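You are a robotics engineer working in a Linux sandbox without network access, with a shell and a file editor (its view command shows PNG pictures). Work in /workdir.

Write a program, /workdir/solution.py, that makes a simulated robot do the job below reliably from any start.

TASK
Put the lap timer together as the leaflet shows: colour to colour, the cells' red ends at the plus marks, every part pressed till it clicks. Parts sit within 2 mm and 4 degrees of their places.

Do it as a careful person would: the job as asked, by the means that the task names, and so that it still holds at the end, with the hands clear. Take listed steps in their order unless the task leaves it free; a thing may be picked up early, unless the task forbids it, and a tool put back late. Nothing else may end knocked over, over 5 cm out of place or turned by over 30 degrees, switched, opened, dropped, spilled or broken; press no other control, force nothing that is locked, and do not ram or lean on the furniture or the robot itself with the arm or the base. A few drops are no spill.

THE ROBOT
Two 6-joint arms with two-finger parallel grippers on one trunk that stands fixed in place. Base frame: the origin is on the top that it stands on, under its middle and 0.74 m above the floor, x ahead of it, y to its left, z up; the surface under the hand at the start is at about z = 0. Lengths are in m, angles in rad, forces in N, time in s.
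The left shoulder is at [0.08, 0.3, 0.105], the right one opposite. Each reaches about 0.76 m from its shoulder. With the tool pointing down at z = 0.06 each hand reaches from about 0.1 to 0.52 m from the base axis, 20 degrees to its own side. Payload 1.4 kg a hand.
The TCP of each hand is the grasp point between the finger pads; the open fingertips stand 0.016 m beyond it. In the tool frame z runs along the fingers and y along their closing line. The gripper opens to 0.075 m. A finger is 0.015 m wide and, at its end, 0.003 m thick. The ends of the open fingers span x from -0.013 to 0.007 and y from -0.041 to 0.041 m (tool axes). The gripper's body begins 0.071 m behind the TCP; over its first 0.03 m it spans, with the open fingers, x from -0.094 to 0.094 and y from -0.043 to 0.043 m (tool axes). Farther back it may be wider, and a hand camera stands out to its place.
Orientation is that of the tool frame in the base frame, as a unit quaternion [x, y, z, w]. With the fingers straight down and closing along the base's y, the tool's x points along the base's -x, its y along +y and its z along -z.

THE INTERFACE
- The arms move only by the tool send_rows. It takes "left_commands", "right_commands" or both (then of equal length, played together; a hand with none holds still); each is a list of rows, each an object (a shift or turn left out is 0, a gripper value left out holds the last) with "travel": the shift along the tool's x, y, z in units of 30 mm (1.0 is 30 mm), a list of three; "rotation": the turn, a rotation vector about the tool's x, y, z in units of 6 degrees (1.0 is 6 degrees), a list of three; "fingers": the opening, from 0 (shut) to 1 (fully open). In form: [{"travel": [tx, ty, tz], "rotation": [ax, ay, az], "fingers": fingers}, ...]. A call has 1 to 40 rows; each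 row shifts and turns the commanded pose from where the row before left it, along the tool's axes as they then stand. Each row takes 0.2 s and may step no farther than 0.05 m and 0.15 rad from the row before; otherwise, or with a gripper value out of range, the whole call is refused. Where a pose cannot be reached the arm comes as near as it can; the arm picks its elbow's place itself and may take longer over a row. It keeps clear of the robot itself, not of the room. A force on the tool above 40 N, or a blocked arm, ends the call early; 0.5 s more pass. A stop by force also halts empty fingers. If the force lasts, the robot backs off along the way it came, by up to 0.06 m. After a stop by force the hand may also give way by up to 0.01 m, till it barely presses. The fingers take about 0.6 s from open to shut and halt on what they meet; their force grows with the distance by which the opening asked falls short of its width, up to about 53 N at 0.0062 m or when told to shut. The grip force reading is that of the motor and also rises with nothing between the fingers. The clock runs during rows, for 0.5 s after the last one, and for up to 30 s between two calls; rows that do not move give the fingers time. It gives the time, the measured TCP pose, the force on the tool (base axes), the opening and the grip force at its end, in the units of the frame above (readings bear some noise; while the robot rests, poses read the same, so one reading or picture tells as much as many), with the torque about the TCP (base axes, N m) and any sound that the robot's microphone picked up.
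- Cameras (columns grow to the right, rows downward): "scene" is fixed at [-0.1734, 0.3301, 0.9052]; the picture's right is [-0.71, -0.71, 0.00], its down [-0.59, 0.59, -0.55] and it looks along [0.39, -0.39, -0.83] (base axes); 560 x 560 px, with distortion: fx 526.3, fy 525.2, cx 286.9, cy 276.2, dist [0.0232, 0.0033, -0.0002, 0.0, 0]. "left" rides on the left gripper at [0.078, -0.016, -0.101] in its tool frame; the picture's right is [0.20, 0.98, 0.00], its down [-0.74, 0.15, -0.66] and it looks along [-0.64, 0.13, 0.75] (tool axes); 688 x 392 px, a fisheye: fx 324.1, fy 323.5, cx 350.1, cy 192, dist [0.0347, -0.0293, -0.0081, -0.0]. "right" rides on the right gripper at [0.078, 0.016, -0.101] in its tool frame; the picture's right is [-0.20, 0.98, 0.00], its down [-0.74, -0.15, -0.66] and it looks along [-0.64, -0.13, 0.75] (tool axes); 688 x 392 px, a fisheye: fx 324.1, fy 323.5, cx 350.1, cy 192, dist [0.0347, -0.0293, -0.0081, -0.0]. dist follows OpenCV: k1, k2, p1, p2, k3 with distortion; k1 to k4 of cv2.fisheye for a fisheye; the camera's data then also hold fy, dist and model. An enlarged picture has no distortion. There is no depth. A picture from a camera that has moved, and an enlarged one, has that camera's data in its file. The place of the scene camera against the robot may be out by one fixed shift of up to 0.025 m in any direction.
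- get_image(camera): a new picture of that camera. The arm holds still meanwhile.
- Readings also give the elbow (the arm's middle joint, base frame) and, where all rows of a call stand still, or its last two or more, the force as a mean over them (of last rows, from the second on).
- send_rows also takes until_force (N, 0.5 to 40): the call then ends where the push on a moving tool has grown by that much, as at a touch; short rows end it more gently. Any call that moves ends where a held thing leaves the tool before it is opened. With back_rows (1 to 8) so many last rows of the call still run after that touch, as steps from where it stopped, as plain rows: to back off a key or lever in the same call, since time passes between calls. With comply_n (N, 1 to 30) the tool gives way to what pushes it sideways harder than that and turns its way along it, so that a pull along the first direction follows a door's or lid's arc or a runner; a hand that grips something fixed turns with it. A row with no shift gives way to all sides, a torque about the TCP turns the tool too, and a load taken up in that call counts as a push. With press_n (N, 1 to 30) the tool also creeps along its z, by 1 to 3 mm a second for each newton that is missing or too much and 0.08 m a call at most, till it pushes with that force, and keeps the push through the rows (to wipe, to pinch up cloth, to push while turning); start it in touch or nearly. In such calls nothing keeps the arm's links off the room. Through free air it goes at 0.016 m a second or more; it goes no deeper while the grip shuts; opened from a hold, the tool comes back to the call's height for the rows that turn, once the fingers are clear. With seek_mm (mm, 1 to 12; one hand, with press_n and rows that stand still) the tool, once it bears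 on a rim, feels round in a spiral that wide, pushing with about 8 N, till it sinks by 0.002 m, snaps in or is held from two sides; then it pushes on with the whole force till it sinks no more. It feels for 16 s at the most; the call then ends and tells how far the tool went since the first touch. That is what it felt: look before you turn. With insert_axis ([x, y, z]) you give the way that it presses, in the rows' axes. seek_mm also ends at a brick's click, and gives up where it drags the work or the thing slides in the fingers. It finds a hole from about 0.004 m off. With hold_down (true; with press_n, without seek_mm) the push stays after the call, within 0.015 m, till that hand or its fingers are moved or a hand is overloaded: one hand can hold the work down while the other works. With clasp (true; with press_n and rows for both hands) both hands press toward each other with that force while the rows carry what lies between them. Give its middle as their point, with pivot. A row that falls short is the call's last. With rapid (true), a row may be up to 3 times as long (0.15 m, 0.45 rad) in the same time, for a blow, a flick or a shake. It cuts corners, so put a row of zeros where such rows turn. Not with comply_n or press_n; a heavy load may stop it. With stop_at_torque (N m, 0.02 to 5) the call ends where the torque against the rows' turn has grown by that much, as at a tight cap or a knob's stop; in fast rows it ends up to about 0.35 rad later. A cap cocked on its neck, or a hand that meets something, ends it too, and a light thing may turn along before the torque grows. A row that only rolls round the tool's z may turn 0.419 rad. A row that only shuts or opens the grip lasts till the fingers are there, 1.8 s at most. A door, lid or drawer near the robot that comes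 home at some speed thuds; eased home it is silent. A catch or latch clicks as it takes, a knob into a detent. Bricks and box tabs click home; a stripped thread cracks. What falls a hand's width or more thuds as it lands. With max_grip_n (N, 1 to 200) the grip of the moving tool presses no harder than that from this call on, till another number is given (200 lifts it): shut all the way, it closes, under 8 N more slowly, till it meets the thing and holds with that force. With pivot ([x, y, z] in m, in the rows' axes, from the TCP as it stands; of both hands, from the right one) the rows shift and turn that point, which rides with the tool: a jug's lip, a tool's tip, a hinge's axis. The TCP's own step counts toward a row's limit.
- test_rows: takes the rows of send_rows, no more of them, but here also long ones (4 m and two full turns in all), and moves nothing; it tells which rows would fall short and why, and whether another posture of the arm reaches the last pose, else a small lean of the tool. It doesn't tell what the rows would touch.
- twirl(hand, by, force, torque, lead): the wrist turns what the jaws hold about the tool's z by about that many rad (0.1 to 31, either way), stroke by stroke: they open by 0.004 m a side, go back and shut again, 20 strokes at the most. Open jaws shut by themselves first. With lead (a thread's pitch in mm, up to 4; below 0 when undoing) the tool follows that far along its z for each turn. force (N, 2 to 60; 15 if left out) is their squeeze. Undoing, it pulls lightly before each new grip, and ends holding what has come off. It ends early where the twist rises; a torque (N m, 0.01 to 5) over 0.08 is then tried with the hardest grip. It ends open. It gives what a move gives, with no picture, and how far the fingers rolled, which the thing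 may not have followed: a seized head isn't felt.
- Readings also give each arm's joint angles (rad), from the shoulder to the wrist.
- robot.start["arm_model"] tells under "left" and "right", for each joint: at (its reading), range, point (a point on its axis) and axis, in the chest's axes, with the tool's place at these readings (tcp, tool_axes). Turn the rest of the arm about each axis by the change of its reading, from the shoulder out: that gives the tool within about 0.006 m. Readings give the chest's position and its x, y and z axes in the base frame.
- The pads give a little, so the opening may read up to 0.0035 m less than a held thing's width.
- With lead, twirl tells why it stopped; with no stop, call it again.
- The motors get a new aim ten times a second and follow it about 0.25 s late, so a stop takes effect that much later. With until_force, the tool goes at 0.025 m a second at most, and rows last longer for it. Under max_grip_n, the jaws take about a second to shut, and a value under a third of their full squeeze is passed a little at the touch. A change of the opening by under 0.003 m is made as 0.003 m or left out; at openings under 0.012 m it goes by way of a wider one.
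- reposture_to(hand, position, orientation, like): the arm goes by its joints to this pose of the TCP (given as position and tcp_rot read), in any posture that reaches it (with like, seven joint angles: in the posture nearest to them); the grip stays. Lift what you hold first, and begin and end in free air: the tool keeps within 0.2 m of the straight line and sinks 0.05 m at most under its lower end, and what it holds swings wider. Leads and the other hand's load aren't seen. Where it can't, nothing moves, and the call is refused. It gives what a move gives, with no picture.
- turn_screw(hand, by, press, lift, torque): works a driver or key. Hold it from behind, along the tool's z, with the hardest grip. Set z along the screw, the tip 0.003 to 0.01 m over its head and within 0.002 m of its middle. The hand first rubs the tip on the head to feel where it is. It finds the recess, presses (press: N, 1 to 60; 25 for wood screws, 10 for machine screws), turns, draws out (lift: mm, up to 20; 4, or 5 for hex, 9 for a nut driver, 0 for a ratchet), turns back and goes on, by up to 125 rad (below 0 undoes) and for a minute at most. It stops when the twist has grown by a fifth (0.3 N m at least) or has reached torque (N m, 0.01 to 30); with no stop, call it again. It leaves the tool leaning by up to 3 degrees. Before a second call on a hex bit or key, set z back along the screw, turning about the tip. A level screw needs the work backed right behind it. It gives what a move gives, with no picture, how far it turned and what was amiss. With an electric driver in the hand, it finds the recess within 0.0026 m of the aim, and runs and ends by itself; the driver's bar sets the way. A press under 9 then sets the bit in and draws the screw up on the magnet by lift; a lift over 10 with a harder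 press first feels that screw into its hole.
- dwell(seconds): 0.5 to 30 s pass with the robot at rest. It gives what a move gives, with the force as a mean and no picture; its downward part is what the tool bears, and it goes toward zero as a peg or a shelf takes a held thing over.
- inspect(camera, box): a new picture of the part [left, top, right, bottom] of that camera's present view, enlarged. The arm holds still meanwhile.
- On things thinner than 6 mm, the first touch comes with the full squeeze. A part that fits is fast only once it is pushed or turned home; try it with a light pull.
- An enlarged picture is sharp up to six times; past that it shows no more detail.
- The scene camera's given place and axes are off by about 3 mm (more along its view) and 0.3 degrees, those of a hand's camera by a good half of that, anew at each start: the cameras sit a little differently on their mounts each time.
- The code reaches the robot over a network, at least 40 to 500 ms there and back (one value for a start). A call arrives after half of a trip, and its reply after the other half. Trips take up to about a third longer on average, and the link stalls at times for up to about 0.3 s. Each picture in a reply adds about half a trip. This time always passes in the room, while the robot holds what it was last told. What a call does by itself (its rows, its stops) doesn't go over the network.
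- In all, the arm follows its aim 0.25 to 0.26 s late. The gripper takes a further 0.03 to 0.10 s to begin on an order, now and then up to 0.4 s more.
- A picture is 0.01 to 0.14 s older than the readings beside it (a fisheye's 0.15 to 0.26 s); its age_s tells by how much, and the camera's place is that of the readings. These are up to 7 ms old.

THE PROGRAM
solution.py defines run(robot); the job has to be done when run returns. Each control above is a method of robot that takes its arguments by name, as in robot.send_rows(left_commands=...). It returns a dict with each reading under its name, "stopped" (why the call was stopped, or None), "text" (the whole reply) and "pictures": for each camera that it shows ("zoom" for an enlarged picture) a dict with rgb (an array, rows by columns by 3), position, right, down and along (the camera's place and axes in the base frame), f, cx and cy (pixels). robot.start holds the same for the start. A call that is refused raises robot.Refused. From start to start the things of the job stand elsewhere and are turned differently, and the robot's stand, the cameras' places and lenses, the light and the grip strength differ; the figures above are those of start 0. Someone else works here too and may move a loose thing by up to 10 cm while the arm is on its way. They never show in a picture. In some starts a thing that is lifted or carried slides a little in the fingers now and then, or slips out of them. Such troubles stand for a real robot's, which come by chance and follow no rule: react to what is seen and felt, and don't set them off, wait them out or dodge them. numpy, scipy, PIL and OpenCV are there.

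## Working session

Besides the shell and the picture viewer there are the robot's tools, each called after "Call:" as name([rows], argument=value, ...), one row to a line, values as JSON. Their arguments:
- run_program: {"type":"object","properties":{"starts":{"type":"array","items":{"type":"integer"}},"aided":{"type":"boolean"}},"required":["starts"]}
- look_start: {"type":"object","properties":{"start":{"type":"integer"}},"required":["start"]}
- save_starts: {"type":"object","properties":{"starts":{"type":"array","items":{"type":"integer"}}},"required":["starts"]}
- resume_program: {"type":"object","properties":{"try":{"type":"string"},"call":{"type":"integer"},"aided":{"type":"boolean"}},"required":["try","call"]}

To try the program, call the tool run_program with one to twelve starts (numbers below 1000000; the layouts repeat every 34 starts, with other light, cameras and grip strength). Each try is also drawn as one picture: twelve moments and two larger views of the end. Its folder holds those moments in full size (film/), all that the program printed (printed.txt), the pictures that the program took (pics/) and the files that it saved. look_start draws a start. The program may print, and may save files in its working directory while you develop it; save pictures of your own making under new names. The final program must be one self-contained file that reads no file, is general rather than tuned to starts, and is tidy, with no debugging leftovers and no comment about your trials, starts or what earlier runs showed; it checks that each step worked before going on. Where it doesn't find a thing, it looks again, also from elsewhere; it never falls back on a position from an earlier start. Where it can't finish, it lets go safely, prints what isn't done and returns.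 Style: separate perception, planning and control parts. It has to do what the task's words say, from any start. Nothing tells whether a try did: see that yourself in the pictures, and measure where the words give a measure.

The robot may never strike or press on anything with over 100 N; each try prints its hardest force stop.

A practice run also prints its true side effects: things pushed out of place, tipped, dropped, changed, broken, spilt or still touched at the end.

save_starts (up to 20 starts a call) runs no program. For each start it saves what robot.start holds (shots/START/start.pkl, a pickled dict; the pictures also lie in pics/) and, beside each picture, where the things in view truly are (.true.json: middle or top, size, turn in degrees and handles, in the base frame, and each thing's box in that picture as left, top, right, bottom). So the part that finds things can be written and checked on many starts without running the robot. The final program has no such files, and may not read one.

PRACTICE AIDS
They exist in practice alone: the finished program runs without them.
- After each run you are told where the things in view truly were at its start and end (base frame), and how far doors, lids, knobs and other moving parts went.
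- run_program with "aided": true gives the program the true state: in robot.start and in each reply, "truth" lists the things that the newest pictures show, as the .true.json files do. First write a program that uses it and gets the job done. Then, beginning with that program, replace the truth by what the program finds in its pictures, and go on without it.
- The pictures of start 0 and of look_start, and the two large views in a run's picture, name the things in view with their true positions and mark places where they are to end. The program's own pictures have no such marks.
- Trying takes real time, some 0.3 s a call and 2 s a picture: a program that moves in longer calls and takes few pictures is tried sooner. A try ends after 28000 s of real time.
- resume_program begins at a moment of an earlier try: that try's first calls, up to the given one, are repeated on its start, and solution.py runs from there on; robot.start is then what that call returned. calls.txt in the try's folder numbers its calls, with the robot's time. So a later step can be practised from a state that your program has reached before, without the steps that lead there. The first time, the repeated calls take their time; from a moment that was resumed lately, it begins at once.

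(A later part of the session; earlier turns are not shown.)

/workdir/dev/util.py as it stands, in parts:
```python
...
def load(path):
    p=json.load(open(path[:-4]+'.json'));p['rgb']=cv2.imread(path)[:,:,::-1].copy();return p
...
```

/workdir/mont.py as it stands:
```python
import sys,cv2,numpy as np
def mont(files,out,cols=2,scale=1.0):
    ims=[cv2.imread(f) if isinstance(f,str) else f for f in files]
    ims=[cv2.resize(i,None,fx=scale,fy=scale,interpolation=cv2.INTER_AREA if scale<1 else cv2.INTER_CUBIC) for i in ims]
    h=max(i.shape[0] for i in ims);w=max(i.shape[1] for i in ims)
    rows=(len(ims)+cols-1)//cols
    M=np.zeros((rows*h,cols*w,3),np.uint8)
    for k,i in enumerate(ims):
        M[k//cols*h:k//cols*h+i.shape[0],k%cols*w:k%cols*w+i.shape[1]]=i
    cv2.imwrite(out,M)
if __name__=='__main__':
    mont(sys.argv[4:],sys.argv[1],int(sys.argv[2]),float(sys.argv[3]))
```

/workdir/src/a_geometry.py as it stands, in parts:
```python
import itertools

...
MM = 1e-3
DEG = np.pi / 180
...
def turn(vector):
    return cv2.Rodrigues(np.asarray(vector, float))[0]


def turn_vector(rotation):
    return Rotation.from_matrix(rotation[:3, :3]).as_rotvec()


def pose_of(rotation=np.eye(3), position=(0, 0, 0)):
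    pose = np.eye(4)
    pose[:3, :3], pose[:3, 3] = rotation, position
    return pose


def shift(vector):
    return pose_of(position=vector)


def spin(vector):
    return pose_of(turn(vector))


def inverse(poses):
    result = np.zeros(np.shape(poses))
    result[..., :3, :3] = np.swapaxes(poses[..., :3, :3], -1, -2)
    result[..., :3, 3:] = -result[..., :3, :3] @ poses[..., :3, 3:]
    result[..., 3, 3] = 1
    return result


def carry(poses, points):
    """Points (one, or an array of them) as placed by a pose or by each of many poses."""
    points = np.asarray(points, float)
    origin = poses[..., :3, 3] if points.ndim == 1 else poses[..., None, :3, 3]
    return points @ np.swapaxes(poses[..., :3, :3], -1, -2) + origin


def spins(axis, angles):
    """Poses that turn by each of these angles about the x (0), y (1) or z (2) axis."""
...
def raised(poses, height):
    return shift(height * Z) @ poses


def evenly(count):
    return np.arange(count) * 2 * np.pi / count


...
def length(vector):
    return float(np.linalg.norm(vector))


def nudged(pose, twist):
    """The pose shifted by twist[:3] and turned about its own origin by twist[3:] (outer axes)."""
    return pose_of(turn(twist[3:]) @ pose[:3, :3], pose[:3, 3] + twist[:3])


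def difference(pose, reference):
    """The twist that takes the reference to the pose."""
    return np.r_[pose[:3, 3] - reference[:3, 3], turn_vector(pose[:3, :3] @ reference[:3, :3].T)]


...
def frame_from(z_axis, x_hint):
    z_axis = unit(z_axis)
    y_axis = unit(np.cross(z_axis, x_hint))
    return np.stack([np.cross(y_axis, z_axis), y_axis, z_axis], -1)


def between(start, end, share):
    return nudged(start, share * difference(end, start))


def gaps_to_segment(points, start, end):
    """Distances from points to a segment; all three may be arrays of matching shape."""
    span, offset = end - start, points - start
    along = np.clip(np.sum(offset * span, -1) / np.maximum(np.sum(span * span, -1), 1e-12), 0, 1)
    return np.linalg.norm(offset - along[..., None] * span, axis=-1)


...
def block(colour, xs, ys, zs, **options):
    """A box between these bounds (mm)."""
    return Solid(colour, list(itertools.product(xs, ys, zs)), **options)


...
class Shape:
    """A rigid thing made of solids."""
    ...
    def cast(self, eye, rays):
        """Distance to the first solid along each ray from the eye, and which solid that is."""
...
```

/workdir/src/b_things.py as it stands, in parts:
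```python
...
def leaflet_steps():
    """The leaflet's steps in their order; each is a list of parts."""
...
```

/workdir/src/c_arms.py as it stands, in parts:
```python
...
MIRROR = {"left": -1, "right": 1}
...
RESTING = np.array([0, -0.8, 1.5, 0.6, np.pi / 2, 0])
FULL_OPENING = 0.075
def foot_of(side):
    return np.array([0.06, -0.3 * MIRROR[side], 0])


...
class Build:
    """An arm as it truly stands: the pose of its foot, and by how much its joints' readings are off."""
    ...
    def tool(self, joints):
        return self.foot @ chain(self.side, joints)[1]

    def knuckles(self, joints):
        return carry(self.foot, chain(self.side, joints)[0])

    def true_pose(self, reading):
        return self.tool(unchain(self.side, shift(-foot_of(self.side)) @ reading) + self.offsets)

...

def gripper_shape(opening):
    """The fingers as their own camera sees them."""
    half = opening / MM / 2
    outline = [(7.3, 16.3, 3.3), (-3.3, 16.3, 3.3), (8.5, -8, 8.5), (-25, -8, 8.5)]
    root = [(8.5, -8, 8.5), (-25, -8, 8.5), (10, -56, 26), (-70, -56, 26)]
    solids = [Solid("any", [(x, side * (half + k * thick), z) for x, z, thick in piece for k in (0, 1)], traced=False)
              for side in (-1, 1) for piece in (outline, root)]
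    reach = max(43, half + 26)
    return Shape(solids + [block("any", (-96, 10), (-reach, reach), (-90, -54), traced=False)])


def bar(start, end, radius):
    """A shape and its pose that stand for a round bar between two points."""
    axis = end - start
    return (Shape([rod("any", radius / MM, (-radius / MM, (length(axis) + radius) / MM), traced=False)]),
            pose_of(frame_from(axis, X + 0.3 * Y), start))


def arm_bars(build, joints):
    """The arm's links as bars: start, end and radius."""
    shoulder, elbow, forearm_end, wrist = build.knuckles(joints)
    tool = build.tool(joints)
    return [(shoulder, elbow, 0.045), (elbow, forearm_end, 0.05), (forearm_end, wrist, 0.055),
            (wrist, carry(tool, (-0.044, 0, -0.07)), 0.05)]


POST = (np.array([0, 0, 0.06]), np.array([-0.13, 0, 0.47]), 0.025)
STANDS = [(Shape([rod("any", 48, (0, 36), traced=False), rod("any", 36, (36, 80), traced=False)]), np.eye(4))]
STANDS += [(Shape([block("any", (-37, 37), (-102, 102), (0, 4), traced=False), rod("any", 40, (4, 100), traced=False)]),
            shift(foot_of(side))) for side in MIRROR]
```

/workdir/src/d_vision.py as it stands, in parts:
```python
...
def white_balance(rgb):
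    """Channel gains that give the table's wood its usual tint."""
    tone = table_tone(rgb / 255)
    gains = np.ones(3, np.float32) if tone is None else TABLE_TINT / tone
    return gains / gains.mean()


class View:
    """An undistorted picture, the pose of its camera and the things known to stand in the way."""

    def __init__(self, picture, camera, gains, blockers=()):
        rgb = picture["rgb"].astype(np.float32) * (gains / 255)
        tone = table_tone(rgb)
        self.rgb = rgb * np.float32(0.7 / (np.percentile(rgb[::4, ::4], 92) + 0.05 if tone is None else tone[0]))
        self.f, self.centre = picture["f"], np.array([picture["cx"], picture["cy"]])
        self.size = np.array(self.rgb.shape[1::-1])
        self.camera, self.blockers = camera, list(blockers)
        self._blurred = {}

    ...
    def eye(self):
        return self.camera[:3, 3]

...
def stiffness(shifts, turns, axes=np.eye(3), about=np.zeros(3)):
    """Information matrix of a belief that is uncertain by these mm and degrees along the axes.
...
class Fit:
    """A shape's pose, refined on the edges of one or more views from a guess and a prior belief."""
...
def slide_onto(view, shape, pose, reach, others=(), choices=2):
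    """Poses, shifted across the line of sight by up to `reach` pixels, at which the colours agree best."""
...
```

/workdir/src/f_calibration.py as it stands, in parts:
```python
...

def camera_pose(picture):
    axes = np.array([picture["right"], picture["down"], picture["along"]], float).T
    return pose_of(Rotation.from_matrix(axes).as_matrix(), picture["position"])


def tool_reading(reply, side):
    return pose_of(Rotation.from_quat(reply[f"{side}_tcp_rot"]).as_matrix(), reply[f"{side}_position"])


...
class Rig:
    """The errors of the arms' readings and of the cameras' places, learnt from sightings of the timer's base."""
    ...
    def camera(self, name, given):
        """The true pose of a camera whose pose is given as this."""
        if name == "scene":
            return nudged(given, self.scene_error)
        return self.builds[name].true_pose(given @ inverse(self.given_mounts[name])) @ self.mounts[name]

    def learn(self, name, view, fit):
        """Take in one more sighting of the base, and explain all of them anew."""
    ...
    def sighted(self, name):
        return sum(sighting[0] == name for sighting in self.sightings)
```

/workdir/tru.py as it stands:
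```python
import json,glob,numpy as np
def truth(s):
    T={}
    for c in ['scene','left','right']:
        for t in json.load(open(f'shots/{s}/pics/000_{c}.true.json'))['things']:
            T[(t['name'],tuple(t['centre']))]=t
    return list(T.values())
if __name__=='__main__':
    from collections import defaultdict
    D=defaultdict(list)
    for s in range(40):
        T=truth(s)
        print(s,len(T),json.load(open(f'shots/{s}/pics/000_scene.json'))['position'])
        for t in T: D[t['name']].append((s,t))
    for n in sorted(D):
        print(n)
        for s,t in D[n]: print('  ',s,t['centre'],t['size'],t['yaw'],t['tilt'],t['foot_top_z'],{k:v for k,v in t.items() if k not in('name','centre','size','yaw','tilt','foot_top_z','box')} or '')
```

```bash
cd /workdir; cat > src/h_space.py <<'EOF'


# ======================================================================================
# Planning: free space, paths through it, and places to look from
# ======================================================================================

def spaced(low, high, step):
    return np.linspace(low, high, int(np.ceil((high - low) / step)) + 1)


@functools.cache
def finger_probes(width, opening):
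    """Points of the tool on the fingers' ends, and in the room that they sweep in shutting to a width."""
    sections = (16, -3, 3), (9, -9, 4.6), (2, -16, 6.2), (-8, -25, 8.5), (-20, -35, 13)
    return np.array([(x * MM, side * y, z * MM) for z, back, thick in sections for x in spaced(back, 7.5, 7)
                     for y in (width / 2, opening / 2 + thick * MM) for side in (-1, 1)])


@functools.cache
def body_probes(side, opening):
    """Points of the tool on the fingers' roots, the gripper's body and its camera."""
    half = opening / MM / 2
    reach = max(43, half + 26)
    points = [(x, k * y, -37) for x in spaced(-50, 9, 15) for y in (half, half + 18) for k in (-1, 1)]
    points += itertools.product(spaced(-96, 10, 16), spaced(-reach, reach, 16), [-55])
    points += itertools.product((-96, 10), spaced(-reach, reach, 30), (-72, -90))
    points += itertools.product((-95, -70), (-20, 0, 20), [-110])
    points += [(-44 + 30 * np.cos(a), 30 * np.sin(a), z) for a in evenly(8) for z in (-110, -140, -170, -200)]
    points += itertools.product(spaced(10, 70, 15), (-12, 12), [-107])
    points += itertools.product((73, 89, 105), 16 * MIRROR[side] + np.array([-16, 0, 16]), (-96, -128))
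    return np.array(points) * MM


@functools.cache
def shape_probes(shape):
    """Points all over the box that holds a shape."""
    low, high = shape.points.min(0), shape.points.max(0)
    return np.array(list(itertools.product(*(spaced(a, b, 0.02) for a, b in zip(low, high)))))


class Terrain:
    """The height of all that stands on the table, as maps in which it is widened by several margins (mm)."""

    CELL, CORNER, CELLS, MARGINS = 2 * MM, np.array([-0.5, -1.1]), np.array([750, 1100]), (0, 4, 8, 20, 32, 50)

    def __init__(self, things, table):
        heights = np.full(self.CELLS, 2, np.float32)
        (_, right), (far, left) = self.cells(table)
        heights[:far, right:left] = 0
        for shape, pose in things:
            for solid in shape.solids:
                self.stamp(heights, solid, pose)
        self.maps = {0: heights}
        for step in range(1, self.MARGINS[-1] // 2 + 1):
            heights = cv2.dilate(heights, cv2.getStructuringElement(step % 2, (3, 3)))
            if 2 * step in self.MARGINS:
                self.maps[2 * step] = heights

    def cells(self, points):
        return np.clip(((points[..., :2] - self.CORNER) / self.CELL + 0.5).astype(np.int32), 0, self.CELLS - 1)

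    def stamp(self, heights, solid, pose):
        points = carry(pose, solid.points)
        (i0, j0), (i1, j1) = self.cells(points.min(0) - self.CELL), self.cells(points.max(0) + self.CELL)
        spots = np.stack(np.mgrid[i0:i1 + 1, j0:j1 + 1], -1) * self.CELL + self.CORNER - pose[:2, 3]
        normals = solid.planes[:, :3] @ pose[:3, :3].T
        rise = np.where(np.abs(normals[:, 2]) < 1e-4, 1e-4, normals[:, 2])
        levels = (MM * np.hypot(*normals[:, :2].T) - solid.planes[:, 3] - spots @ normals[:, :2].T) / rise + pose[2, 3]
        top, bottom = levels[..., rise > 0].min(-1), levels[..., rise < 0].max(-1)
        window = heights[i0:i1 + 1, j0:j1 + 1]
        np.maximum(window, np.where(top > bottom, np.minimum(top, points[:, 2].max()), 0), out=window)

    def height(self, points, margin):
        cells = self.cells(points)
        return self.maps[margin][cells[..., 0], cells[..., 1]]

    def gap(self, points, margin):
        """For each set of points, the least height of one of them over what lies within the margin of it."""
        return (points[..., 2] - self.height(points, margin)).min(-1)


class Space:
    """The room that one arm has, among the things on the table and the robot's other parts."""

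    def __init__(self, build, terrain, bars):
        self.build, self.terrain, self.side = build, terrain, build.side
        self.bars = [np.array(column) for column in zip(*bars)]
        self.balls = np.array([(0, 0, 5), (-15, 0, -25), (89, 16 * MIRROR[self.side], -112), (45, 0, -112),
                               (-78, 35, -72), (-78, -35, -72), (-5, 35, -72), (-5, -35, -72), (-44, 0, -110)]) * MM
        self.radii = np.array([20, 38, 24, 18, 30, 30, 30, 30, 42]) * MM

    def arm_gap(self, joints, tools, load=None):
        """How far the links are from the things, and the links, the hand and its load from the robot itself."""
        shoulder, elbow, forearm_end, wrist = np.moveaxis(self.build.knuckles(joints), -2, 0)
        links = np.stack([elbow, (2 * elbow + forearm_end) / 3, (elbow + 2 * forearm_end) / 3, forearm_end, wrist], 1)
        balls, radii = self.balls, self.radii
        if load is not None:
            balls, radii = np.vstack([balls, load[::max(1, len(load) // 40)]]), np.r_[radii, np.full(200, 0.015)]
        hand, radii = carry(tools, balls), radii[:len(balls)]
        starts, ends, thickness = self.bars
        others = gaps_to_segment(np.hstack([links, hand])[:, :, None], starts, ends) - thickness
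        column = gaps_to_segment(hand, self.build.foot[:3, 3], shoulder[:, None]) - 0.045
        upper_arm = gaps_to_segment(hand, shoulder[:, None], elbow[:, None]) - 0.04
        forearm = gaps_to_segment(hand, elbow[:, None], forearm_end[:, None]) - 0.035
        return np.minimum.reduce([self.terrain.gap(links, 50) - 0.05,
                                  (others.min(2) - np.r_[np.full(5, 0.045), radii]).min(1),
                                  (np.minimum.reduce([column, upper_arm, forearm]) - radii).min(1)])

    def stance_costs(self, tools, opening):
        """What it costs to hold each of these tool poses, the fingers' ends aside; infinite where it can't be."""
        joints = self.build.joints(tools)
        slack, costs = self.build.slack(joints), np.full(len(tools), np.inf)
        chosen = np.flatnonzero(slack > 0.04)
        body = carry(tools[chosen], body_probes(self.side, opening))
        fits = self.terrain.gap(body, 8) > 4 * MM
        chosen, body = chosen[fits], body[fits]
        gap = self.arm_gap(joints[chosen], tools[chosen])
        cramped = (np.clip(1 - self.terrain.gap(body, 20) / 0.015, 0, 1) + np.clip(1 - gap / 0.02, 0, 1)
                   + np.clip(1 - slack[chosen] / 0.2, 0, 1))
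        costs[chosen] = np.where(gap > 0, 0.4 * cramped, np.inf)
        return costs

    def paths(self, start, goal, opening, load=None):
        """Free ways between two postures as lists of postures, the best first. The load is a set of tool points."""
        lift = np.eye(6)[1]
        probes = np.vstack([body_probes(self.side, opening), finger_probes(opening, opening)[::2],
                            np.zeros((0, 3)) if load is None else load])
        simple = [(start - a * lift, goal - b * lift) for a, b in itertools.product((0, 0.12, 0.3, 0.6), repeat=2)]
        random = np.random.default_rng(0).normal(size=(120, 2, 6)) * 0.3 + [0, -0.4, 0, 0, 0, 0]
        for detours in (simple, [start, goal] + random, (start + goal) / 2 + 1.5 * random):
            corners = np.array([[start, *detour, goal] for detour in detours])
            lengths = np.abs(np.diff(corners, axis=1) * [2, 2, 1.5, 1, 1, 0.7]).max(2)
            found = []
            for way, legs in zip(corners, lengths):
                joints = np.vstack([np.linspace(a, b, int(leg / 0.05) + 2) for a, b, leg in zip(way, way[1:], legs)])
                cost = legs.sum() + self.passage_cost(joints, probes, load)
                if np.isfinite(cost):
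                    found.append((cost, joints))
            yield from (joints for _, joints in sorted(found, key=lambda entry: entry[0])[:3])

    def passage_cost(self, joints, probes, load):
        """A price on passing near things; no posture may be worse off than the ends are, nor touch anything."""
        if self.build.slack(joints).min() < min(self.build.slack(joints[[0, -1]]).min(), 0.02):
            return np.inf
        tools = self.build.tool(joints)
        points = carry(tools, probes)
        for gap, least in ((self.terrain.gap(points, 8), 5 * MM), (self.arm_gap(joints, tools, load), 0)):
            if gap.min() < min(gap[0] - MM, gap[-1] - MM, least):
                return np.inf
        wide = np.minimum(self.terrain.gap(points, 20), points[..., 2].min(1) - 0.04)
        return 0.4 * np.sum(np.clip(1 - wide / 0.025, 0, 1) ** 2 + np.clip(1 - gap / 0.015, 0, 1) ** 2)

    def viewpoints(self, mount, target, distance, screens):
        """Postures that show a point from about this distance, with the lines of sight and the costs."""
        tilts = [0 * X] + [tilt * DEG * turn(a * Z) @ X for tilt in (14, 28, 42, 56) for a in evenly(12)]
        rolls = spin(np.pi * X) @ spins(2, evenly(18))
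        frames = np.concatenate([spin(tilt) @ rolls for tilt in tilts])
        stretches = np.repeat((0.8, 1, 1.3, 1.8), len(frames))
        frames = np.tile(frames, (4, 1, 1))
        sights = frames[:, :3, 2].copy()
        frames[:, :3, 3] = target - sights * (distance * stretches)[:, None]
        tools = frames @ spins(0, -13 * DEG) @ inverse(mount)
        costs = self.stance_costs(tools, FULL_OPENING) + 3 * np.abs(np.log(stretches)) + 5 * (1 + sights[:, 2])
        chosen = np.flatnonzero(np.isfinite(costs))
        tips = carry(tools[chosen], finger_probes(FULL_OPENING, FULL_OPENING))
        chosen = chosen[(self.terrain.gap(tips, 20) > 0.015) & (tips[..., 2].min(1) > 0.06)]
        for shape, pose in screens:
            depth, _ = shape.cast(carry(inverse(pose), target + 0.01 * Z), -sights[chosen] @ pose[:3, :3])
            chosen = chosen[depth > distance * stretches[chosen]]
        return self.build.joints(tools[chosen]), sights[chosen], costs[chosen]
EOF
sed -i 's/^import itertools/import functools\nimport itertools/' src/a_geometry.py
cat > dev/t_self.py <<'EOF'
from eng import *
import re
D=pickle.load(open('/workdir/runs/010_start9/self.pkl','rb'))
print(D[0][:3],D[0][3] if isinstance(D[0][3],str) else D[0][3]['text'][:300])
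B={s:Build(s,shift(foot_of(s)),np.zeros(6)) for s in MIRROR}
home=np.array([0,.436,1.26,1.44,1.57,0])
t=time.time();ter=Terrain([],np.array([[-1,-1.],[1,1]]));print(time.time()-t)
rows=[]
for h,q0,q,r in D:
    txt=r if isinstance(r,str) else r['text']
    o='left' if h=='right' else 'right'
    sp=Space(B[h],ter,[POST,(np.zeros(3),.06*Z,.04)]+arm_bars(B[o],home))
    J=np.array([q0+(q-q0)*i/12 for i in range(1,13)]);T=B[h].tool(J)
    m=re.search(r'fall short: row (\d+)[^(]*\(([^)]*)',txt);k=int(m.group(1))-1 if m else 12
    ter.maps[50][:]=-1
    g=sp.arm_gap(J,T)
    for i in range(min(k+1,12)): rows.append((g[i],i==k,m.group(2)[:60] if i==k else '',J[i],T[i][:3,3],h))
bad=sorted([r for r in rows if r[1]],key=lambda r:-r[0]);good=sorted([r for r in rows if not r[1]],key=lambda r:r[0])
print(len(bad),len(good))
for r in bad[:25]: print('BAD',round(r[0]*1e3),r[2],r[3],r[4],r[5])
for r in good[:15]: print('OK',round(r[0]*1e3),r[3],r[4],r[5])
print(np.histogram([r[0]*1e3 for r in good],[-99,-40,-30,-20,-10,0,10,20,30])[0],np.histogram([r[0]*1e3 for r in bad],[-99,-40,-30,-20,-10,0,10,20,30])[0])
EOF
sed -i '/^from pshapes/d' dev/eng.py; cd dev; python t_self.py
```

```text
('right', array([0.005, 0.433, 1.272, 1.435, 1.571, 0.005]), array([-0.123,  0.097,  2.025,  1.319,  2.192,  1.993])) every row is in reach
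0.07925701141357422
92 2917
BAD 44 row 11: the arm would meet the robot's body; short by 0.012  [1.485 0.791 1.145 1.298 1.461 1.148] [0.038 0.122 0.027] right
BAD 37 row 12: the arm would meet the robot's body; short by 0.003  [ 1.953 -0.508  2.663  0.773  1.84  -1.683] [ 0.073 -0.1    0.034] right
BAD 35 row 12: the arm would meet the robot's body; short by 0.024  [-1.294 -0.202  2.598  0.821  2.086 -0.821] [-0.01   0.457  0.024] left
BAD 28 row 11: the arm would meet the robot's body; short by 0.017  [ 1.497 -0.006  2.273  1.289  1.744 -0.548] [ 0.12  -0.188  0.059] right
BAD 27 row 11: the arm would meet the robot's body; short by 0.005  [-0.943 -0.281  2.333  1.24   1.68  -0.723] [0.095 0.428 0.07 ] left
BAD 22 row 9: the arm would meet the robot's body; short by 0.005 m [ 1.833 -0.152  2.058  1.475  1.628 -0.848] [0.063 0.148 0.118] left
BAD 19 row 11: the arm would meet the robot's body; short by 0.017  [ 1.478 -0.341  2.381  1.239  1.373  0.854] [0.006 0.177 0.072] left
BAD 18 row 10: the arm would meet the robot's body; short by 0.031  [ 2.106 -0.333  2.395  1.18   1.577  0.667] [-0.024  0.21   0.056] left
BAD 16 row 11: the arm would meet the robot's body; short by 0.024  [1.307 0.553 1.601 1.186 1.053 1.514] [0.036 0.074 0.052] right
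BAD 15 row 11: the arm would meet the robot's body; short by 0.014  [1.339 0.023 2.162 0.738 1.365 0.183] [0.081 0.028 0.038] left
BAD 13 row 12: the arm would meet the robot's body; short by 0.015  [-0.494 -0.225  2.635  0.907  2.064 -0.767] [ 0.1   -0.442  0.023] right
BAD 11 row 10: the arm would meet the robot's body; short by 0.004  [-1.017 -0.672  2.339  1.416  1.651 -0.997] [0.067 0.408 0.11 ] left
BAD 11 row 10: the arm would meet the robot's body; short by 0.004  [-0.396 -0.762  2.375  1.441  1.691 -1.494] [0.13  0.398 0.112] left
BAD 10 row 10: the arm would meet the robot's body; short by 0.006  [ 1.826 -0.286  2.39   1.314  1.711 -0.964] [0.092 0.189 0.068] left
BAD 8 row 11: the arm would meet the robot's body; short by 0.014  [ 0.394 -0.657  2.264  1.491  1.659 -0.687] [0.152 0.308 0.127] left
BAD 8 row 10: the arm would meet the robot's body; short by 0.006  [ 1.47   0.127  1.894  1.093  1.452 -0.083] [0.07  0.037 0.074] left
BAD 7 row 10: the arm would meet the robot's body; short by 0.022  [ 1.569 -0.129  2.197  0.96   1.721  0.952] [ 0.05  -0.068  0.058] right
BAD 6 row 12: the arm would meet the robot's body; short by 0.031  [ 1.408  0.308  1.827  0.866  0.846 -1.331] [ 0.041 -0.069  0.05 ] left
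BAD 6 row 10: the arm would meet the robot's body; short by 0.006  [1.709 0.062 1.829 1.249 1.888 0.253] [0.067 0.051 0.113] left
BAD 5 row 10: the arm would meet the robot's body; short by 0.022  [-1.891 -0.164  2.365  1.37   1.764 -0.486] [-0.014  0.357  0.074] left
BAD 4 row 11: the arm would meet the robot's body; short by 0.004  [ 1.403  0.268  1.863  1.465  1.237 -0.265] [0.048 0.107 0.088] left
BAD 3 row 10: the arm would meet the robot's body; short by 0.012  [-0.816 -0.756  2.4    1.391  1.696 -1.046] [ 0.079 -0.406  0.104] right
BAD 3 row 12: the arm would meet the robot's body; short by 0.014  [-1.657 -0.039  2.396  1.11   1.571  0.238] [ 0.061 -0.408  0.024] right
BAD 1 row 12: the arm would meet the robot's body; short by 0.015  [-0.651 -0.512  2.462  1.394  1.28  -1.993] [0.152 0.359 0.057] left
BAD 1 row 11: the arm would meet the robot's body; short by 0.017  [-1.246 -0.422  2.537  1.117  1.733 -1.807] [ 0.04  -0.456  0.039] right
OK -15 [-1.128 -0.64   2.289  1.281  1.583 -0.117] [0.105 0.41  0.113] left
OK -14 [-0.523 -0.833  2.273  1.323  1.22  -0.214] [0.176 0.311 0.141] left
OK -13 [-0.162  0.029  2.289  1.297  1.559 -0.013] [ 0.158 -0.315  0.053] right
OK -11 [ 1.652 -0.218  2.263  1.381  1.576  0.031] [0.051 0.202 0.086] left
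OK -11 [ 2.166 -0.376  2.322  1.204  1.79   0.126] [ 0.014 -0.177  0.079] right
OK -10 [ 1.572  0.218  1.876  1.255  1.519 -1.517] [ 0.095 -0.033  0.056] right
OK -10 [ 0.607 -0.02   2.316  1.247  1.648 -0.279] [ 0.161 -0.26   0.048] right
OK -9 [ 2.252 -0.355  2.265  1.327  1.697 -0.206] [ 0.012 -0.193  0.095] right
OK -9 [ 0.103 -0.364  2.195  1.438  1.383 -0.245] [0.163 0.269 0.115] left
OK -7 [-0.752 -0.809  2.309  1.288  1.346 -0.454] [ 0.156 -0.365  0.125] right
OK -7 [1.571 0.212 1.982 0.651 1.672 0.531] [0.055 0.044 0.027] right
OK -7 [ 1.704  0.041  1.889  1.262  1.733 -1.202] [0.093 0.04  0.108] left
OK -7 [ 1.637  0.126  2.036  1.124  1.949 -0.718] [0.133 0.069 0.069] left
OK -5 [-0.758 -0.521  2.411  0.851  1.546  0.002] [0.203 0.43  0.076] left
OK -4 [ 0.941 -0.32   2.191  1.369  1.689 -0.081] [ 0.15  -0.215  0.107] right
[ 0  0  0  5 15 31 55 58] [ 3  5 15 21 21 14  7  3]
```

```bash
cd /workdir/dev; cat > t_self2.py <<'EOF'
from eng import *
import re
from scipy.optimize import minimize
D=pickle.load(open('/workdir/runs/010_start9/self.pkl','rb'))
B={s:Build(s,shift(foot_of(s)),np.zeros(6)) for s in MIRROR}
home=np.array([0,.436,1.26,1.44,1.57,0])
K=[];TT=[];Yy=[];SG=[]
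for h,q0,q,txt in D:
    J=np.array([q0+(q-q0)*i/12 for i in range(1,13)]);T=B[h].tool(J);kn=B[h].knuckles(J)
    m=re.search(r'fall short: row (\d+)[^(]*\(([^)]*)',txt);k=int(m.group(1))-1 if m else 12
    for i in range(max(0,k-4),min(k+1,12)): K.append(kn[i]);TT.append(T[i]);Yy.append(i==k);SG.append(MIRROR[h])
K=np.array(K);TT=np.array(TT);Yy=np.array(Yy);SG=np.array(SG)
balls=np.array([(0,30,5),(0,-30,5),(-15,35,-25),(-15,-35,-25),(89,16,-112),(45,0,-112),(-78,40,-72),(-78,-40,-72),(-5,40,-72),(-5,-40,-72),(-44,0,-110)])*MM
H=np.array([carry(T,balls*[1,s,1]) for T,s in zip(TT,SG)])
own=np.array([[.06,-.3*s,0] for s in SG])[:,None];oth=own*[1,-1,1]
names=['col','upper','fore','post','foot','ocol','plate','oplate']
def box(P,c):
    d=np.maximum(np.abs(P-c)-[.037,.102,.004],0);return np.linalg.norm(d,axis=-1)
Dm=np.stack([gaps_to_segment(H,own,K[:,:1]),gaps_to_segment(H,K[:,:1],K[:,1:2]),gaps_to_segment(H,K[:,1:2],K[:,2:3]),gaps_to_segment(H,POST[0],POST[1]),gaps_to_segment(H,0*Z,.06*Z),gaps_to_segment(H,oth,oth+.105*Z),box(H,own),box(H,oth)],-1)*1e3
gi=[0,0,1,1,2,3,4,4,5,5,6]
p0=np.array([15,20,24,18,25,25,42, 45,40,35,25,40,45,0,0.])
def gap(p): return (Dm-p[:7][gi][None,:,None]-p[7:][None,None]).reshape(len(H),-1)
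def loss(p):
    g=gap(p).min(1);z=np.where(Yy,g,-g)/4
    return np.sum(np.minimum(np.logaddexp(0,z),2+.1*z.clip(0)))+np.sum(((p-p0)/12)**2)/2
r=minimize(loss,p0,method='Powell');p=r.x;print(loss(p0),r.fun,p.round())
G=gap(p);g=G.min(1);w=G.argmin(1)
print(np.histogram(g[~Yy],[-99,-20,-10,-5,0,5,10,20,30])[0],np.histogram(g[Yy],[-99,-20,-10,-5,0,5,10,20,30,99])[0])
from collections import Counter
print(Counter((int(gi[i//8]),names[i%8]) for i in w[Yy]))
for i in np.flatnonzero(Yy&(g>5)): print(round(g[i]),gi[w[i]//8],names[w[i]%8],TT[i][:3,3],TT[i][:3,0],TT[i][:3,2],SG[i])
EOF
python t_self2.py
```

```text
Traceback (most recent call last):
  File "/workdir/dev/t_self2.py", line 10, in <module>
    m=re.search(r'fall short: row (\d+)[^(]*\(([^)]*)',txt);k=int(m.group(1))-1 if m else 12
TypeError: expected string or bytes-like object, got 'dict'
```

```bash
cd /workdir/dev; sed -i 's/^for h,q0,q,txt in D:/for h,q0,q,txt in D:\n    txt=txt if isinstance(txt,str) else txt["text"]/' t_self2.py; python t_self2.py
```

```text
91.0051833072651 61.234591000046656 [ 9. 29. 18. 21. 26. 25. 42. 46. 31. 35. 25. 39. 45. 14.  4.]
[ 0  0  0  9 17 17 53 51] [14 29 21 11  9  0  2  5  1]
Counter({(1, 'col'): 23, (4, 'post'): 17, (2, 'upper'): 14, (1, 'foot'): 11, (2, 'post'): 5, (4, 'foot'): 5, (5, 'col'): 4, (2, 'col'): 3, (4, 'col'): 3, (1, 'plate'): 2, (3, 'col'): 1, (1, 'post'): 1, (1, 'oplate'): 1, (5, 'post'): 1, (0, 'plate'): 1})
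25 1 oplate [0.038 0.122 0.027] [-0.937 -0.32   0.138] [-0.118 -0.082 -0.99 ] 1
14 1 col [0.006 0.177 0.072] [-0.794  0.56   0.236] [-0.208  0.114 -0.971] -1
20 5 col [-0.024  0.21   0.056] [-0.133  0.988  0.075] [ 0.056  0.083 -0.995] -1
28 1 col [ 0.12  -0.188  0.059] [ 0.457 -0.781  0.425] [ 0.143 -0.408 -0.902] 1
22 1 col [0.095 0.428 0.07 ] [-0.961 -0.205  0.184] [-0.176 -0.056 -0.983] -1
22 4 post [0.063 0.148 0.118] [0.887 0.417 0.198] [ 0.117  0.213 -0.97 ] -1
31 5 post [-0.027  0.14   0.114] [-0.703 -0.404 -0.586] [ 0.444  0.394 -0.805] 1
23 1 foot [ 0.073 -0.1    0.034] [0.869 0.407 0.282] [ 0.171  0.289 -0.942] 1
```

```bash
cd /workdir; python - <<'EOF'
s=open('src/h_space.py').read()
a=s.index('        self.balls = np.array');b=s.index('    def stance_costs')
s=s[:a]+'''
    def arm_gap(self, joints, tools, opening, load=None):
        """How far the links are from the things, and the links, the hand and its load from the robot itself."""
        shoulder, elbow, forearm_end, wrist = np.moveaxis(self.build.knuckles(joints), -2, 0)
        links = np.stack([elbow, (2 * elbow + forearm_end) / 3, (elbow + 2 * forearm_end) / 3, forearm_end, wrist], 1)
        balls = hand_balls(self.side, opening)
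        if load is not None:
            balls = np.vstack([balls, [(*point, 0.012) for point in load[::1 + len(load) // 50]]])
        hand, radii = carry(tools, balls[:, :3]), balls[:, 3]
        starts, ends, thickness = self.bars
        others = gaps_to_segment(np.hstack([links, hand])[:, :, None], starts, ends) - thickness
        column = gaps_to_segment(hand, foot_of(self.side), shoulder[:, None]) - 0.046
        upper_arm = gaps_to_segment(hand, shoulder[:, None], elbow[:, None]) - 0.034
        forearm = gaps_to_segment(hand, elbow[:, None], forearm_end[:, None]) - 0.035
        return np.minimum.reduce([self.terrain.gap(links, 50) - 0.05,
                                  (others.min(2) - np.r_[np.full(5, 0.045), radii]).min(1),
                                  (np.minimum.reduce([column, upper_arm, forearm]) - radii).min(1)])

'''+s[b:]
s=s.replace("self.arm_gap(joints[chosen], tools[chosen])","self.arm_gap(joints[chosen], tools[chosen], opening)")
s=s.replace("self.passage_cost(joints, probes, load)","self.passage_cost(joints, probes, opening, load)").replace("def passage_cost(self, joints, probes, load)","def passage_cost(self, joints, probes, opening, load)").replace("self.arm_gap(joints, tools, load)","self.arm_gap(joints, tools, opening, load)")
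s=s.replace('''@functools.cache
def shape_probes''','''@functools.cache
def hand_balls(side, opening):
    """Balls (middle and radius) that fill the hand."""
    half = opening / MM / 2
    pairs = (0, half - 5, 5, 10), (-15, half - 2, -25, 29), (-78, max(half, 20) + 2, -72, 26), (-5, half + 2, -72, 25)
    return MM * np.array([(x, k * y, z, radius) for x, y, z, radius in pairs for k in (-1, 1)]
                         + [(89, 16 * MIRROR[side], -112, 20), (45, 0, -112, 20), (-44, 0, -110, 42)])


@functools.cache
def shape_probes''')
s=s.replace("(0, 4, 8, 20, 32, 50)","(0, 4, 8, 20, 50)")
open('src/h_space.py','w').write(s)
s=open('src/c_arms.py').read()
a=s.index('def arm_bars')
s=s[:a]+'''def arm_bars(build, joints):
    """The arm's links and its hand as bars: start, end and radius."""
    shoulder, elbow, forearm_end, wrist = build.knuckles(joints)
    hand = [((-44, 0, -166), (-44, 0, -90), 45), ((0, 0, -112), (92, 16 * MIRROR[build.side], -112), 22),
            ((-44, -35, -72), (-44, 35, -72), 58), ((-10, -40, -20), (-10, 40, -20), 38)]
    return ([(foot_of(build.side), shoulder, 0.046), (shoulder, elbow, 0.045), (elbow, forearm_end, 0.05),
             (forearm_end, wrist, 0.055)]
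            + [(*carry(build.tool(joints), np.array([a, b]) * MM), radius * MM) for a, b, radius in hand])


POST = [(0 * Z, 0.06 * Z, 0.04), (0.06 * Z, np.array([-0.13, 0, 0.47]), 0.025)]
STANDS = [(Shape([rod("any", 48, (0, 36), traced=False), rod("any", 36, (36, 80), traced=False)]), np.eye(4))]
STANDS += [(Shape([block("any", (-37, 37), (-102, 102), (0, 4), traced=False)]), shift(foot_of(side)))
           for side in MIRROR]
'''
s=s.replace("def gripper_shape","@functools.cache\ndef gripper_shape")
open('src/c_arms.py','w').write(s)
s=open('src/d_vision.py').read()
s=s.replace('''    def __init__(self, picture, camera, gains, blockers=()):
''','''    def __init__(self, picture, camera, gains, blockers=()):
        self.given = camera_pose(picture)
''')
s=s.replace('''class View:''','''def camera_pose(picture):
    axes = np.array([picture["right"], picture["down"], picture["along"]], float).T
    return pose_of(Rotation.from_matrix(axes).as_matrix(), picture["position"])


class View:''')
open('src/d_vision.py','w').write(s)
s=open('src/f_calibration.py').read()
a=s.index('def camera_pose');b=s.index('def tool_reading');s=s[:a]+s[b:]
open('src/f_calibration.py','w').write(s)
EOF
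cat > src/k_control.py <<'EOF'


# ======================================================================================
# Control
# ======================================================================================

class Trouble(Exception):
    """A step did not go as planned."""


class Link:
    """The robot's controls, with its latest readings and the number of clicks heard so far."""

    def __init__(self, robot):
        self.robot, self.readings, self.clicks = robot, robot.start, 0

    def call(self, control, **arguments):
        try:
            reply = getattr(self.robot, control)(**arguments)
        except self.robot.Refused as refusal:
            raise Trouble(f"{control} was refused: {refusal}") from refusal
        if "left_position" in reply:
            self.readings = reply
        self.clicks += sum("click" in line for line in reply["text"].splitlines())
        return reply


class Arm:
    """One arm. Tool poses and joint angles are the true ones; `aim` is the commanded pose, as it would read."""

    ROW_SHIFT, ROW_TURN = 0.04, 0.125

    def __init__(self, link, rig, side):
        self.link, self.rig, self.side = link, rig, side
        self.aim, self.opening = self.reading(), FULL_OPENING

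    @property
    def build(self):
        return self.rig.builds[self.side]

    def reading(self):
        return tool_reading(self.link.readings, self.side)

    def tool(self):
        return self.build.true_pose(self.reading())

    def joints(self):
        return self.build.joints(self.tool())

    def width(self):
        return self.link.readings[f"{self.side}_gripper_width"]

    def force(self):
        readings = self.link.readings
        return np.array(readings.get(f"{self.side}_mean force", readings[f"{self.side}_ft_force"]))

    def commands(self, aims, opening=None):
        poses = np.concatenate([[self.aim], aims])
        fingers = {} if opening is None else {"fingers": float(np.clip(opening / FULL_OPENING, 0, 1))}
        return {f"{self.side}_commands": [{"travel": (step[:3, 3] / 0.03).tolist(),
                                           "rotation": (turn_vector(step) / (6 * DEG)).tolist(), **fingers}
                                          for step in inverse(poses[:-1]) @ poses[1:]]}

    def play(self, aims, opening=None, **options):
        """Command these poses, one a row. Tells why the arm stopped short of the last, or None."""
        if not np.isfinite(aims).all():
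            raise Trouble("a pose is out of reach")
        for batch in np.array_split(aims, 1 + (len(aims) - 1) // 40):
            reply = self.link.call("send_rows", **self.commands(batch, opening), **options)
            self.opening = self.opening if opening is None else opening
            self.aim = self.reading() if reply["stopped"] else batch[-1]
            if reply["stopped"]:
                return reply["stopped"]
        return None

    def paced(self, joints, speed):
        """Row by row poses along a list of postures, starting and ending gently."""
        poses = self.build.tool(joints)
        shifts = np.linalg.norm(np.diff(poses[:, :3, 3], axis=0), axis=1)
        turns = Rotation.from_matrix((inverse(poses[:-1]) @ poses[1:])[:, :3, :3]).magnitude()
        effort = np.r_[0, np.cumsum(np.maximum(shifts / self.ROW_SHIFT, turns / self.ROW_TURN) + 1e-9)] / speed
        rows = np.arange(int(effort[-1]) + 4)
        steps = np.minimum(1, np.minimum(rows + 1, rows[::-1] + 0.6) / 3)
        marks = np.r_[np.cumsum(steps) / steps.sum(), 1] * effort[-1]
        return self.build.reading(self.build.tool(np.column_stack([np.interp(marks, effort, q) for q in joints.T])))

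    def relax(self):
        """Take the present pose as the commanded one, unless the two are far apart."""
        if length(difference(self.aim, self.reading())[:3]) < 4 * MM:
            self.aim = self.reading()

    def can_follow(self, joints):
        self.relax()
        sample = joints[np.unique(np.linspace(0, len(joints) - 1, 40).round().astype(int))]
        reply = self.link.call("test_rows", **self.commands(self.build.reading(self.build.tool(sample))))
        return "fall short" not in reply["text"]

    def follow(self, joints, opening=None, speed=1.0):
        self.relax()
        stopped = self.play(self.paced(joints, speed), opening)
        if stopped:
            raise Trouble(f"the {self.side} arm was stopped: {stopped}")

    def line_to(self, goal):
        start = self.build.true_pose(self.aim)
        return self.build.joints(np.array([between(start, goal, share) for share in np.linspace(0, 1, 12)]))

    def slide(self, goal, opening=None, speed=0.5):
        """Go straight to a pose."""
        stopped = self.play(self.paced(self.line_to(goal), speed), opening)
        if stopped:
            raise Trouble(f"the {self.side} arm was stopped: {stopped}")

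    def settle(self, goal, tolerance=0.4 * MM):
        """Correct the command in free air until the readings show the tool at this pose."""
        for _ in range(6):
            error = difference(self.build.reading(goal), self.reading())
            if length(error[:3]) < tolerance and length(error[3:]) < 10 * tolerance:
                return
            if length(error[:3]) > 0.015 or length(error[3:]) > 0.1:
                raise Trouble(f"the {self.side} arm did not get to its place")
            self.play([nudged(self.aim, error)] * 2)

    def sink(self, depth, force):
        """Go straight down by this much, or until the push has grown by the force; True if it has."""
        tool = self.build.true_pose(self.aim)
        aims = self.build.reading(np.array([raised(tool, -step) for step in spaced(0, depth, 4 * MM)[1:]]))
        return self.play(aims, until_force=force) is not None

    def fingers(self, opening, **options):
        self.play([self.aim], opening, **options)
EOF
cat > src/g_bench.py <<'EOF'


# ======================================================================================
# What is known of the work table
# ======================================================================================

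class Bench:
    """The table's corners, and the poses of the timer's base, the parts and the other things."""

    def __init__(self):
        self.steps = leaflet_steps()
        self.parts = [part for step in self.steps for part in step]
        self.table = np.array([[-0.1, -0.45], [0.6, 0.45]])
        self.base = None
        self.fixtures = {}

    def things(self, *left_out):
        """Shapes and poses of all that stands on the table, but for the parts or shapes named."""
        things = [(part.kind.shape, part.pose) for part in self.parts
                  if part.pose is not None and part.state != "held" and part not in left_out]
        return things + [(shape, pose) for shape, pose in [(BASE, self.base), *self.fixtures.items()]
                         if pose is not None and shape not in left_out]

    def on_table(self, points, margin=0.0):
        return np.all((points[..., :2] > self.table[0] + margin) & (points[..., :2] < self.table[1] - margin), -1)
EOF
cat > src/m_worker.py <<'EOF'


# ======================================================================================
# Moving about and looking
# ======================================================================================

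def lens_box(picture, local):
    """The box in a camera's own picture that holds points given in the camera's axes."""
    radius = np.maximum(np.hypot(local[:, 0], local[:, 1]), 1e-9)
    angle = np.minimum(np.arctan2(radius, local[:, 2]), 1.2)
    reach = picture["f"] * (angle if picture["model"] == "fisheye" else np.tan(angle))
    pixels = local[:, :2] * (reach / radius)[:, None] + (picture["cx"], picture["cy"])
    size = np.array(picture["rgb"].shape[1::-1])
    middle = np.clip((pixels.min(0) + pixels.max(0)) / 2, 20, size - 20)
    half = np.maximum(np.ptp(pixels, axis=0) / 2, size[0] / 12)
    return np.r_[np.maximum(middle - half, 0), np.minimum(middle + half, size)].astype(int).tolist()


class Worker:
    """Both arms and all cameras. One arm works at a time, while the other rests."""

    def __init__(self, robot, bench):
        self.link, self.rig, self.bench = Link(robot), Rig(robot.start), bench
        self.arms = {side: Arm(self.link, self.rig, side) for side in MIRROR}
        self.lenses = robot.start["pictures"]
        self.gains = {name: white_balance(picture["rgb"]) for name, picture in self.lenses.items()}
        self.loads = dict.fromkeys(MIRROR)  # for each hand None, or the part it holds and its pose in the tool

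    def space(self, side, terrain=None):
        """The room that an arm has while the other one rests."""
        other = self.arms["left" if side == "right" else "right"]
        terrain = terrain or Terrain(self.bench.things() + STANDS, self.bench.table)
        return Space(self.arms[side].build, terrain, POST + arm_bars(other.build, RESTING))

    def go(self, side, joints, opening=None):
        """Bring an arm to a posture by a free way."""
        for other in self.arms.values():
            if other.side != side and np.abs(other.joints() - RESTING).max() > 0.15:
                self.travel(other.side, RESTING)
        self.travel(side, joints, opening)

    def travel(self, side, joints, opening=None):
        arm, load = self.arms[side], self.loads[side]
        probes = load and carry(load[1], shape_probes(load[0].kind.shape))
        width = round(arm.width() if load else max(arm.opening, opening or 0), 3)
        for path in itertools.islice(self.space(side).paths(arm.joints(), joints, width, probes), 6):
            if arm.can_follow(path):
                return arm.follow(path, opening, 0.7 if load else 1.0)
        raise Trouble(f"no free way for the {side} arm")

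    def view(self, name, middle, radius):
        """An enlarged picture of a ball of this radius."""
        lens = self.lenses[name]
        camera = (self.rig.camera(name, camera_pose(lens)) if name == "scene"
                  else self.arms[name].tool() @ self.rig.mounts[name])
        centre = carry(inverse(camera), middle)
        ring = spins(2, evenly(8))[:, :3, 0] @ frame_from(centre, X + 0.1 * Y).T
        picture = self.link.call("inspect", camera=name, box=lens_box(lens, centre + radius * ring))["pictures"]["zoom"]
        return View(picture, self.rig.camera(name, camera_pose(picture)), self.gains[name], self.own_parts(name))

    def own_parts(self, name):
        """The robot's parts, as they stand in a camera's way."""
        bars, things = list(POST), list(STANDS)
        for side, arm in self.arms.items():
            bars += arm_bars(arm.build, arm.joints())[:2 if side == name else None]
            if side == name:
                things.append((gripper_shape(round(arm.width(), 3)), arm.tool()))
        return things + [bar(*entry) for entry in bars]

    def vantages(self, side, target, distance):
        space = self.space(side)
        screens = [bar(*entry) for entry in zip(*space.bars)] + list(self.bench.fixtures.items())
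        return space.viewpoints(self.rig.mounts[side], target, distance, screens)

    def face(self, target, distance, sides=MIRROR, shun=()):
        """Bring a hand's camera over a point, if may be along another line of sight than those to shun."""
        options = []
        for side in sides:
            joints, sights, costs = self.vantages(side, target, distance)
            costs = costs + 0.15 * np.abs(joints - self.arms[side].joints()).sum(1)
            for sight in shun:
                costs += 3 * np.exp((sights @ sight - 1) / 0.1)
            options += [(costs[i], side, joints[i]) for i in np.argsort(costs)[:40:8]]
        for _, side, joints in sorted(options, key=lambda option: option[0]):
            try:
                self.go(side, joints, FULL_OPENING)
                return side
            except Trouble:
                continue
        raise Trouble("no camera can be brought there")

    def sight_base(self, name):
        """Look at the base and learn from it where the camera truly is; False if it isn't made out."""
        base, fresh = self.bench.base, self.rig.sighted(name) < 2
        view = self.view(name, base[:3, 3], 0.17 if fresh else 0.14)
        guesses = slide_onto(view, BASE, base, (0.15 if fresh else 0.05) * view.f)
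        fit = max((Fit([view], BASE, guess, stiffness(30, 8), reach=24, count=700) for guess in guesses),
                  key=lambda fit: fit.quality)
        if fit.quality < 0.55 or fit.count < 150:
            return False
        self.rig.learn(name, view, fit)
        self.bench.base = self.rig.base
        return True

    def calibrate(self, side):
        """Look at the base from postures that differ as much as may be."""
        taken = []
        while self.rig.sighted(side) < 6:
            joints, _, costs = self.vantages(side, self.bench.base[:3, 3], 0.27 if len(taken) < 2 else 0.2)
            if len(taken) > 14 or not len(joints):
                raise Trouble(f"the {side} camera can't make out the base")
            if taken:
                distances = np.linalg.norm((joints[:, None] - taken) * [2, 1.5, 1.5, 1, 1, 0.7], axis=2)
                costs = costs - 1.5 * np.minimum(distances.min(1), 1.6)
            taken.append(joints[np.argmin(costs)])
            try:
                self.go(side, taken[-1], FULL_OPENING)
            except Trouble:
                continue
            self.sight_base(side)
EOF
cat > dev/rec.py <<'EOF'
# executed in the namespace of the program: records views, prints calls
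import pickle as _pk,time as _time,os as _os,json as _json
_LOG=[];_STATE={}
def _clean(r): return {k:v for k,v in r.items() if k not in('pictures','truth','arm_model','text')}
def _shp(s):
    return s
_call=Link.call
def _rec_call(self,control,**a):
    r=_call(self,control,**a);_STATE['n']=_STATE.get('n',0)+1;_STATE['last']=r
    extra=[l for l in r['text'].splitlines() if not l.startswith(('time_s','left_','right_','chest','left joints','right joints','truth','every row','{','[',' ')) and control not in('inspect','get_image')]
    if extra: print('   #%d %s: %s'%(_STATE['n'],control,' | '.join(e[:230] for e in extra[:4])))
    return r
Link.call=_rec_call
_view=Worker.view
def _rec_view(self,name,middle,radius):
    v=_view(self,name,middle,radius);r=_STATE['last'];p=r['pictures']['zoom']
    v.n=_STATE['n']
    rec=dict(n=v.n,name=name,p={k:x for k,x in p.items() if k!='rgb'},readings=_clean(self.link.readings),values=self.rig.values.copy(),truth=r.get('truth'),middle=np.array(middle),radius=radius,
      tag=_STATE.get('tag'),base=self.bench.base,table=self.bench.table,fixtures={n:self.bench.fixtures[globals()[n]] for n in('LEAFLET','PEG_BLOCK','CELL_REST') if globals()[n] in self.bench.fixtures},
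      parts=[(q.pose,q.state) for q in self.bench.parts],loads={s:l and (self.bench.parts.index(l[0]),l[1]) for s,l in self.loads.items()})
    with open('views.pkl','ab') as f: _pk.dump(rec,f)
    return v
Worker.view=_rec_view
def save_start(robot):
    _pk.dump({k:v for k,v in robot.start.items()},open('start.pkl','wb'))
EOF
cat > build.py <<'EOF'
import sys,glob
s=''.join(open(f).read().rstrip('\n')+'\n' for f in sorted(glob.glob('/workdir/src/[a-z]_*.py')))
for extra in sys.argv[1:]: s+='\n\n'+open(f'/workdir/dev/{extra}.py').read()
open('/workdir/solution.py','w').write(s);compile(s,'solution.py','exec');print(len(s.splitlines()),'lines')
EOF
python - <<'EOF'
import sys;sys.path.insert(0,'/workdir')
from tru import truth
for s in (0,1,2,3): print([ (t['name'],t['centre'],t['size'],t['yaw'],t['tilt']) for t in truth(s) if t['name'] in('leaflet','timer base','peg block','cell rest')])
print(sorted({t['name'] for s in range(40) for t in truth(s)}))
EOF
```

```text
[('timer base', [0.3, -0.17, 0.016], [0.21, 0.132, 0.031], -90.0, 0), ('peg block', [0.384, 0.101, 0.011], [0.21, 0.04, 0.022], -84.0, 0), ('cell rest', [0.203, -0.356, 0.004], [0.08, 0.092, 0.008], -104.0, 0)]
[('peg block', [0.33, 0.335, 0.011], [0.21, 0.04, 0.022], -90.0, 0), ('leaflet', [0.559, 0.12, 0.133], [0.42, 0.193, 0.265], -90.0, 0), ('timer base', [0.25, 0.08, 0.016], [0.21, 0.132, 0.031], -90.0, 0)]
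[('peg block', [0.376, 0.281, 0.011], [0.21, 0.04, 0.022], -87.0, 0), ('timer base', [0.3, 0.03, 0.016], [0.21, 0.132, 0.031], -90.0, 0), ('leaflet', [0.609, 0.07, 0.133], [0.42, 0.193, 0.265], -90.0, 0), ('cell rest', [0.142, -0.089, 0.004], [0.08, 0.092, 0.008], -88.0, 0)]
[('cell rest', [0.238, -0.382, 0.004], [0.08, 0.092, 0.008], -110.0, 0), ('timer base', [0.25, -0.17, 0.016], [0.21, 0.132, 0.031], -90.0, 0), ('leaflet', [0.561, -0.134, 0.133], [0.42, 0.193, 0.265], -90.0, 0)]
['blue receiver', 'blue stub aerial', 'cell rest', 'green receiver', 'green stub aerial', 'grey timer lid', 'leaflet', 'orange menu knob', 'peg block', 'processor module', 'purple cell', 'red receiver', 'red stub aerial', 'timer base', 'yellow receiver', 'yellow stub aerial']
```

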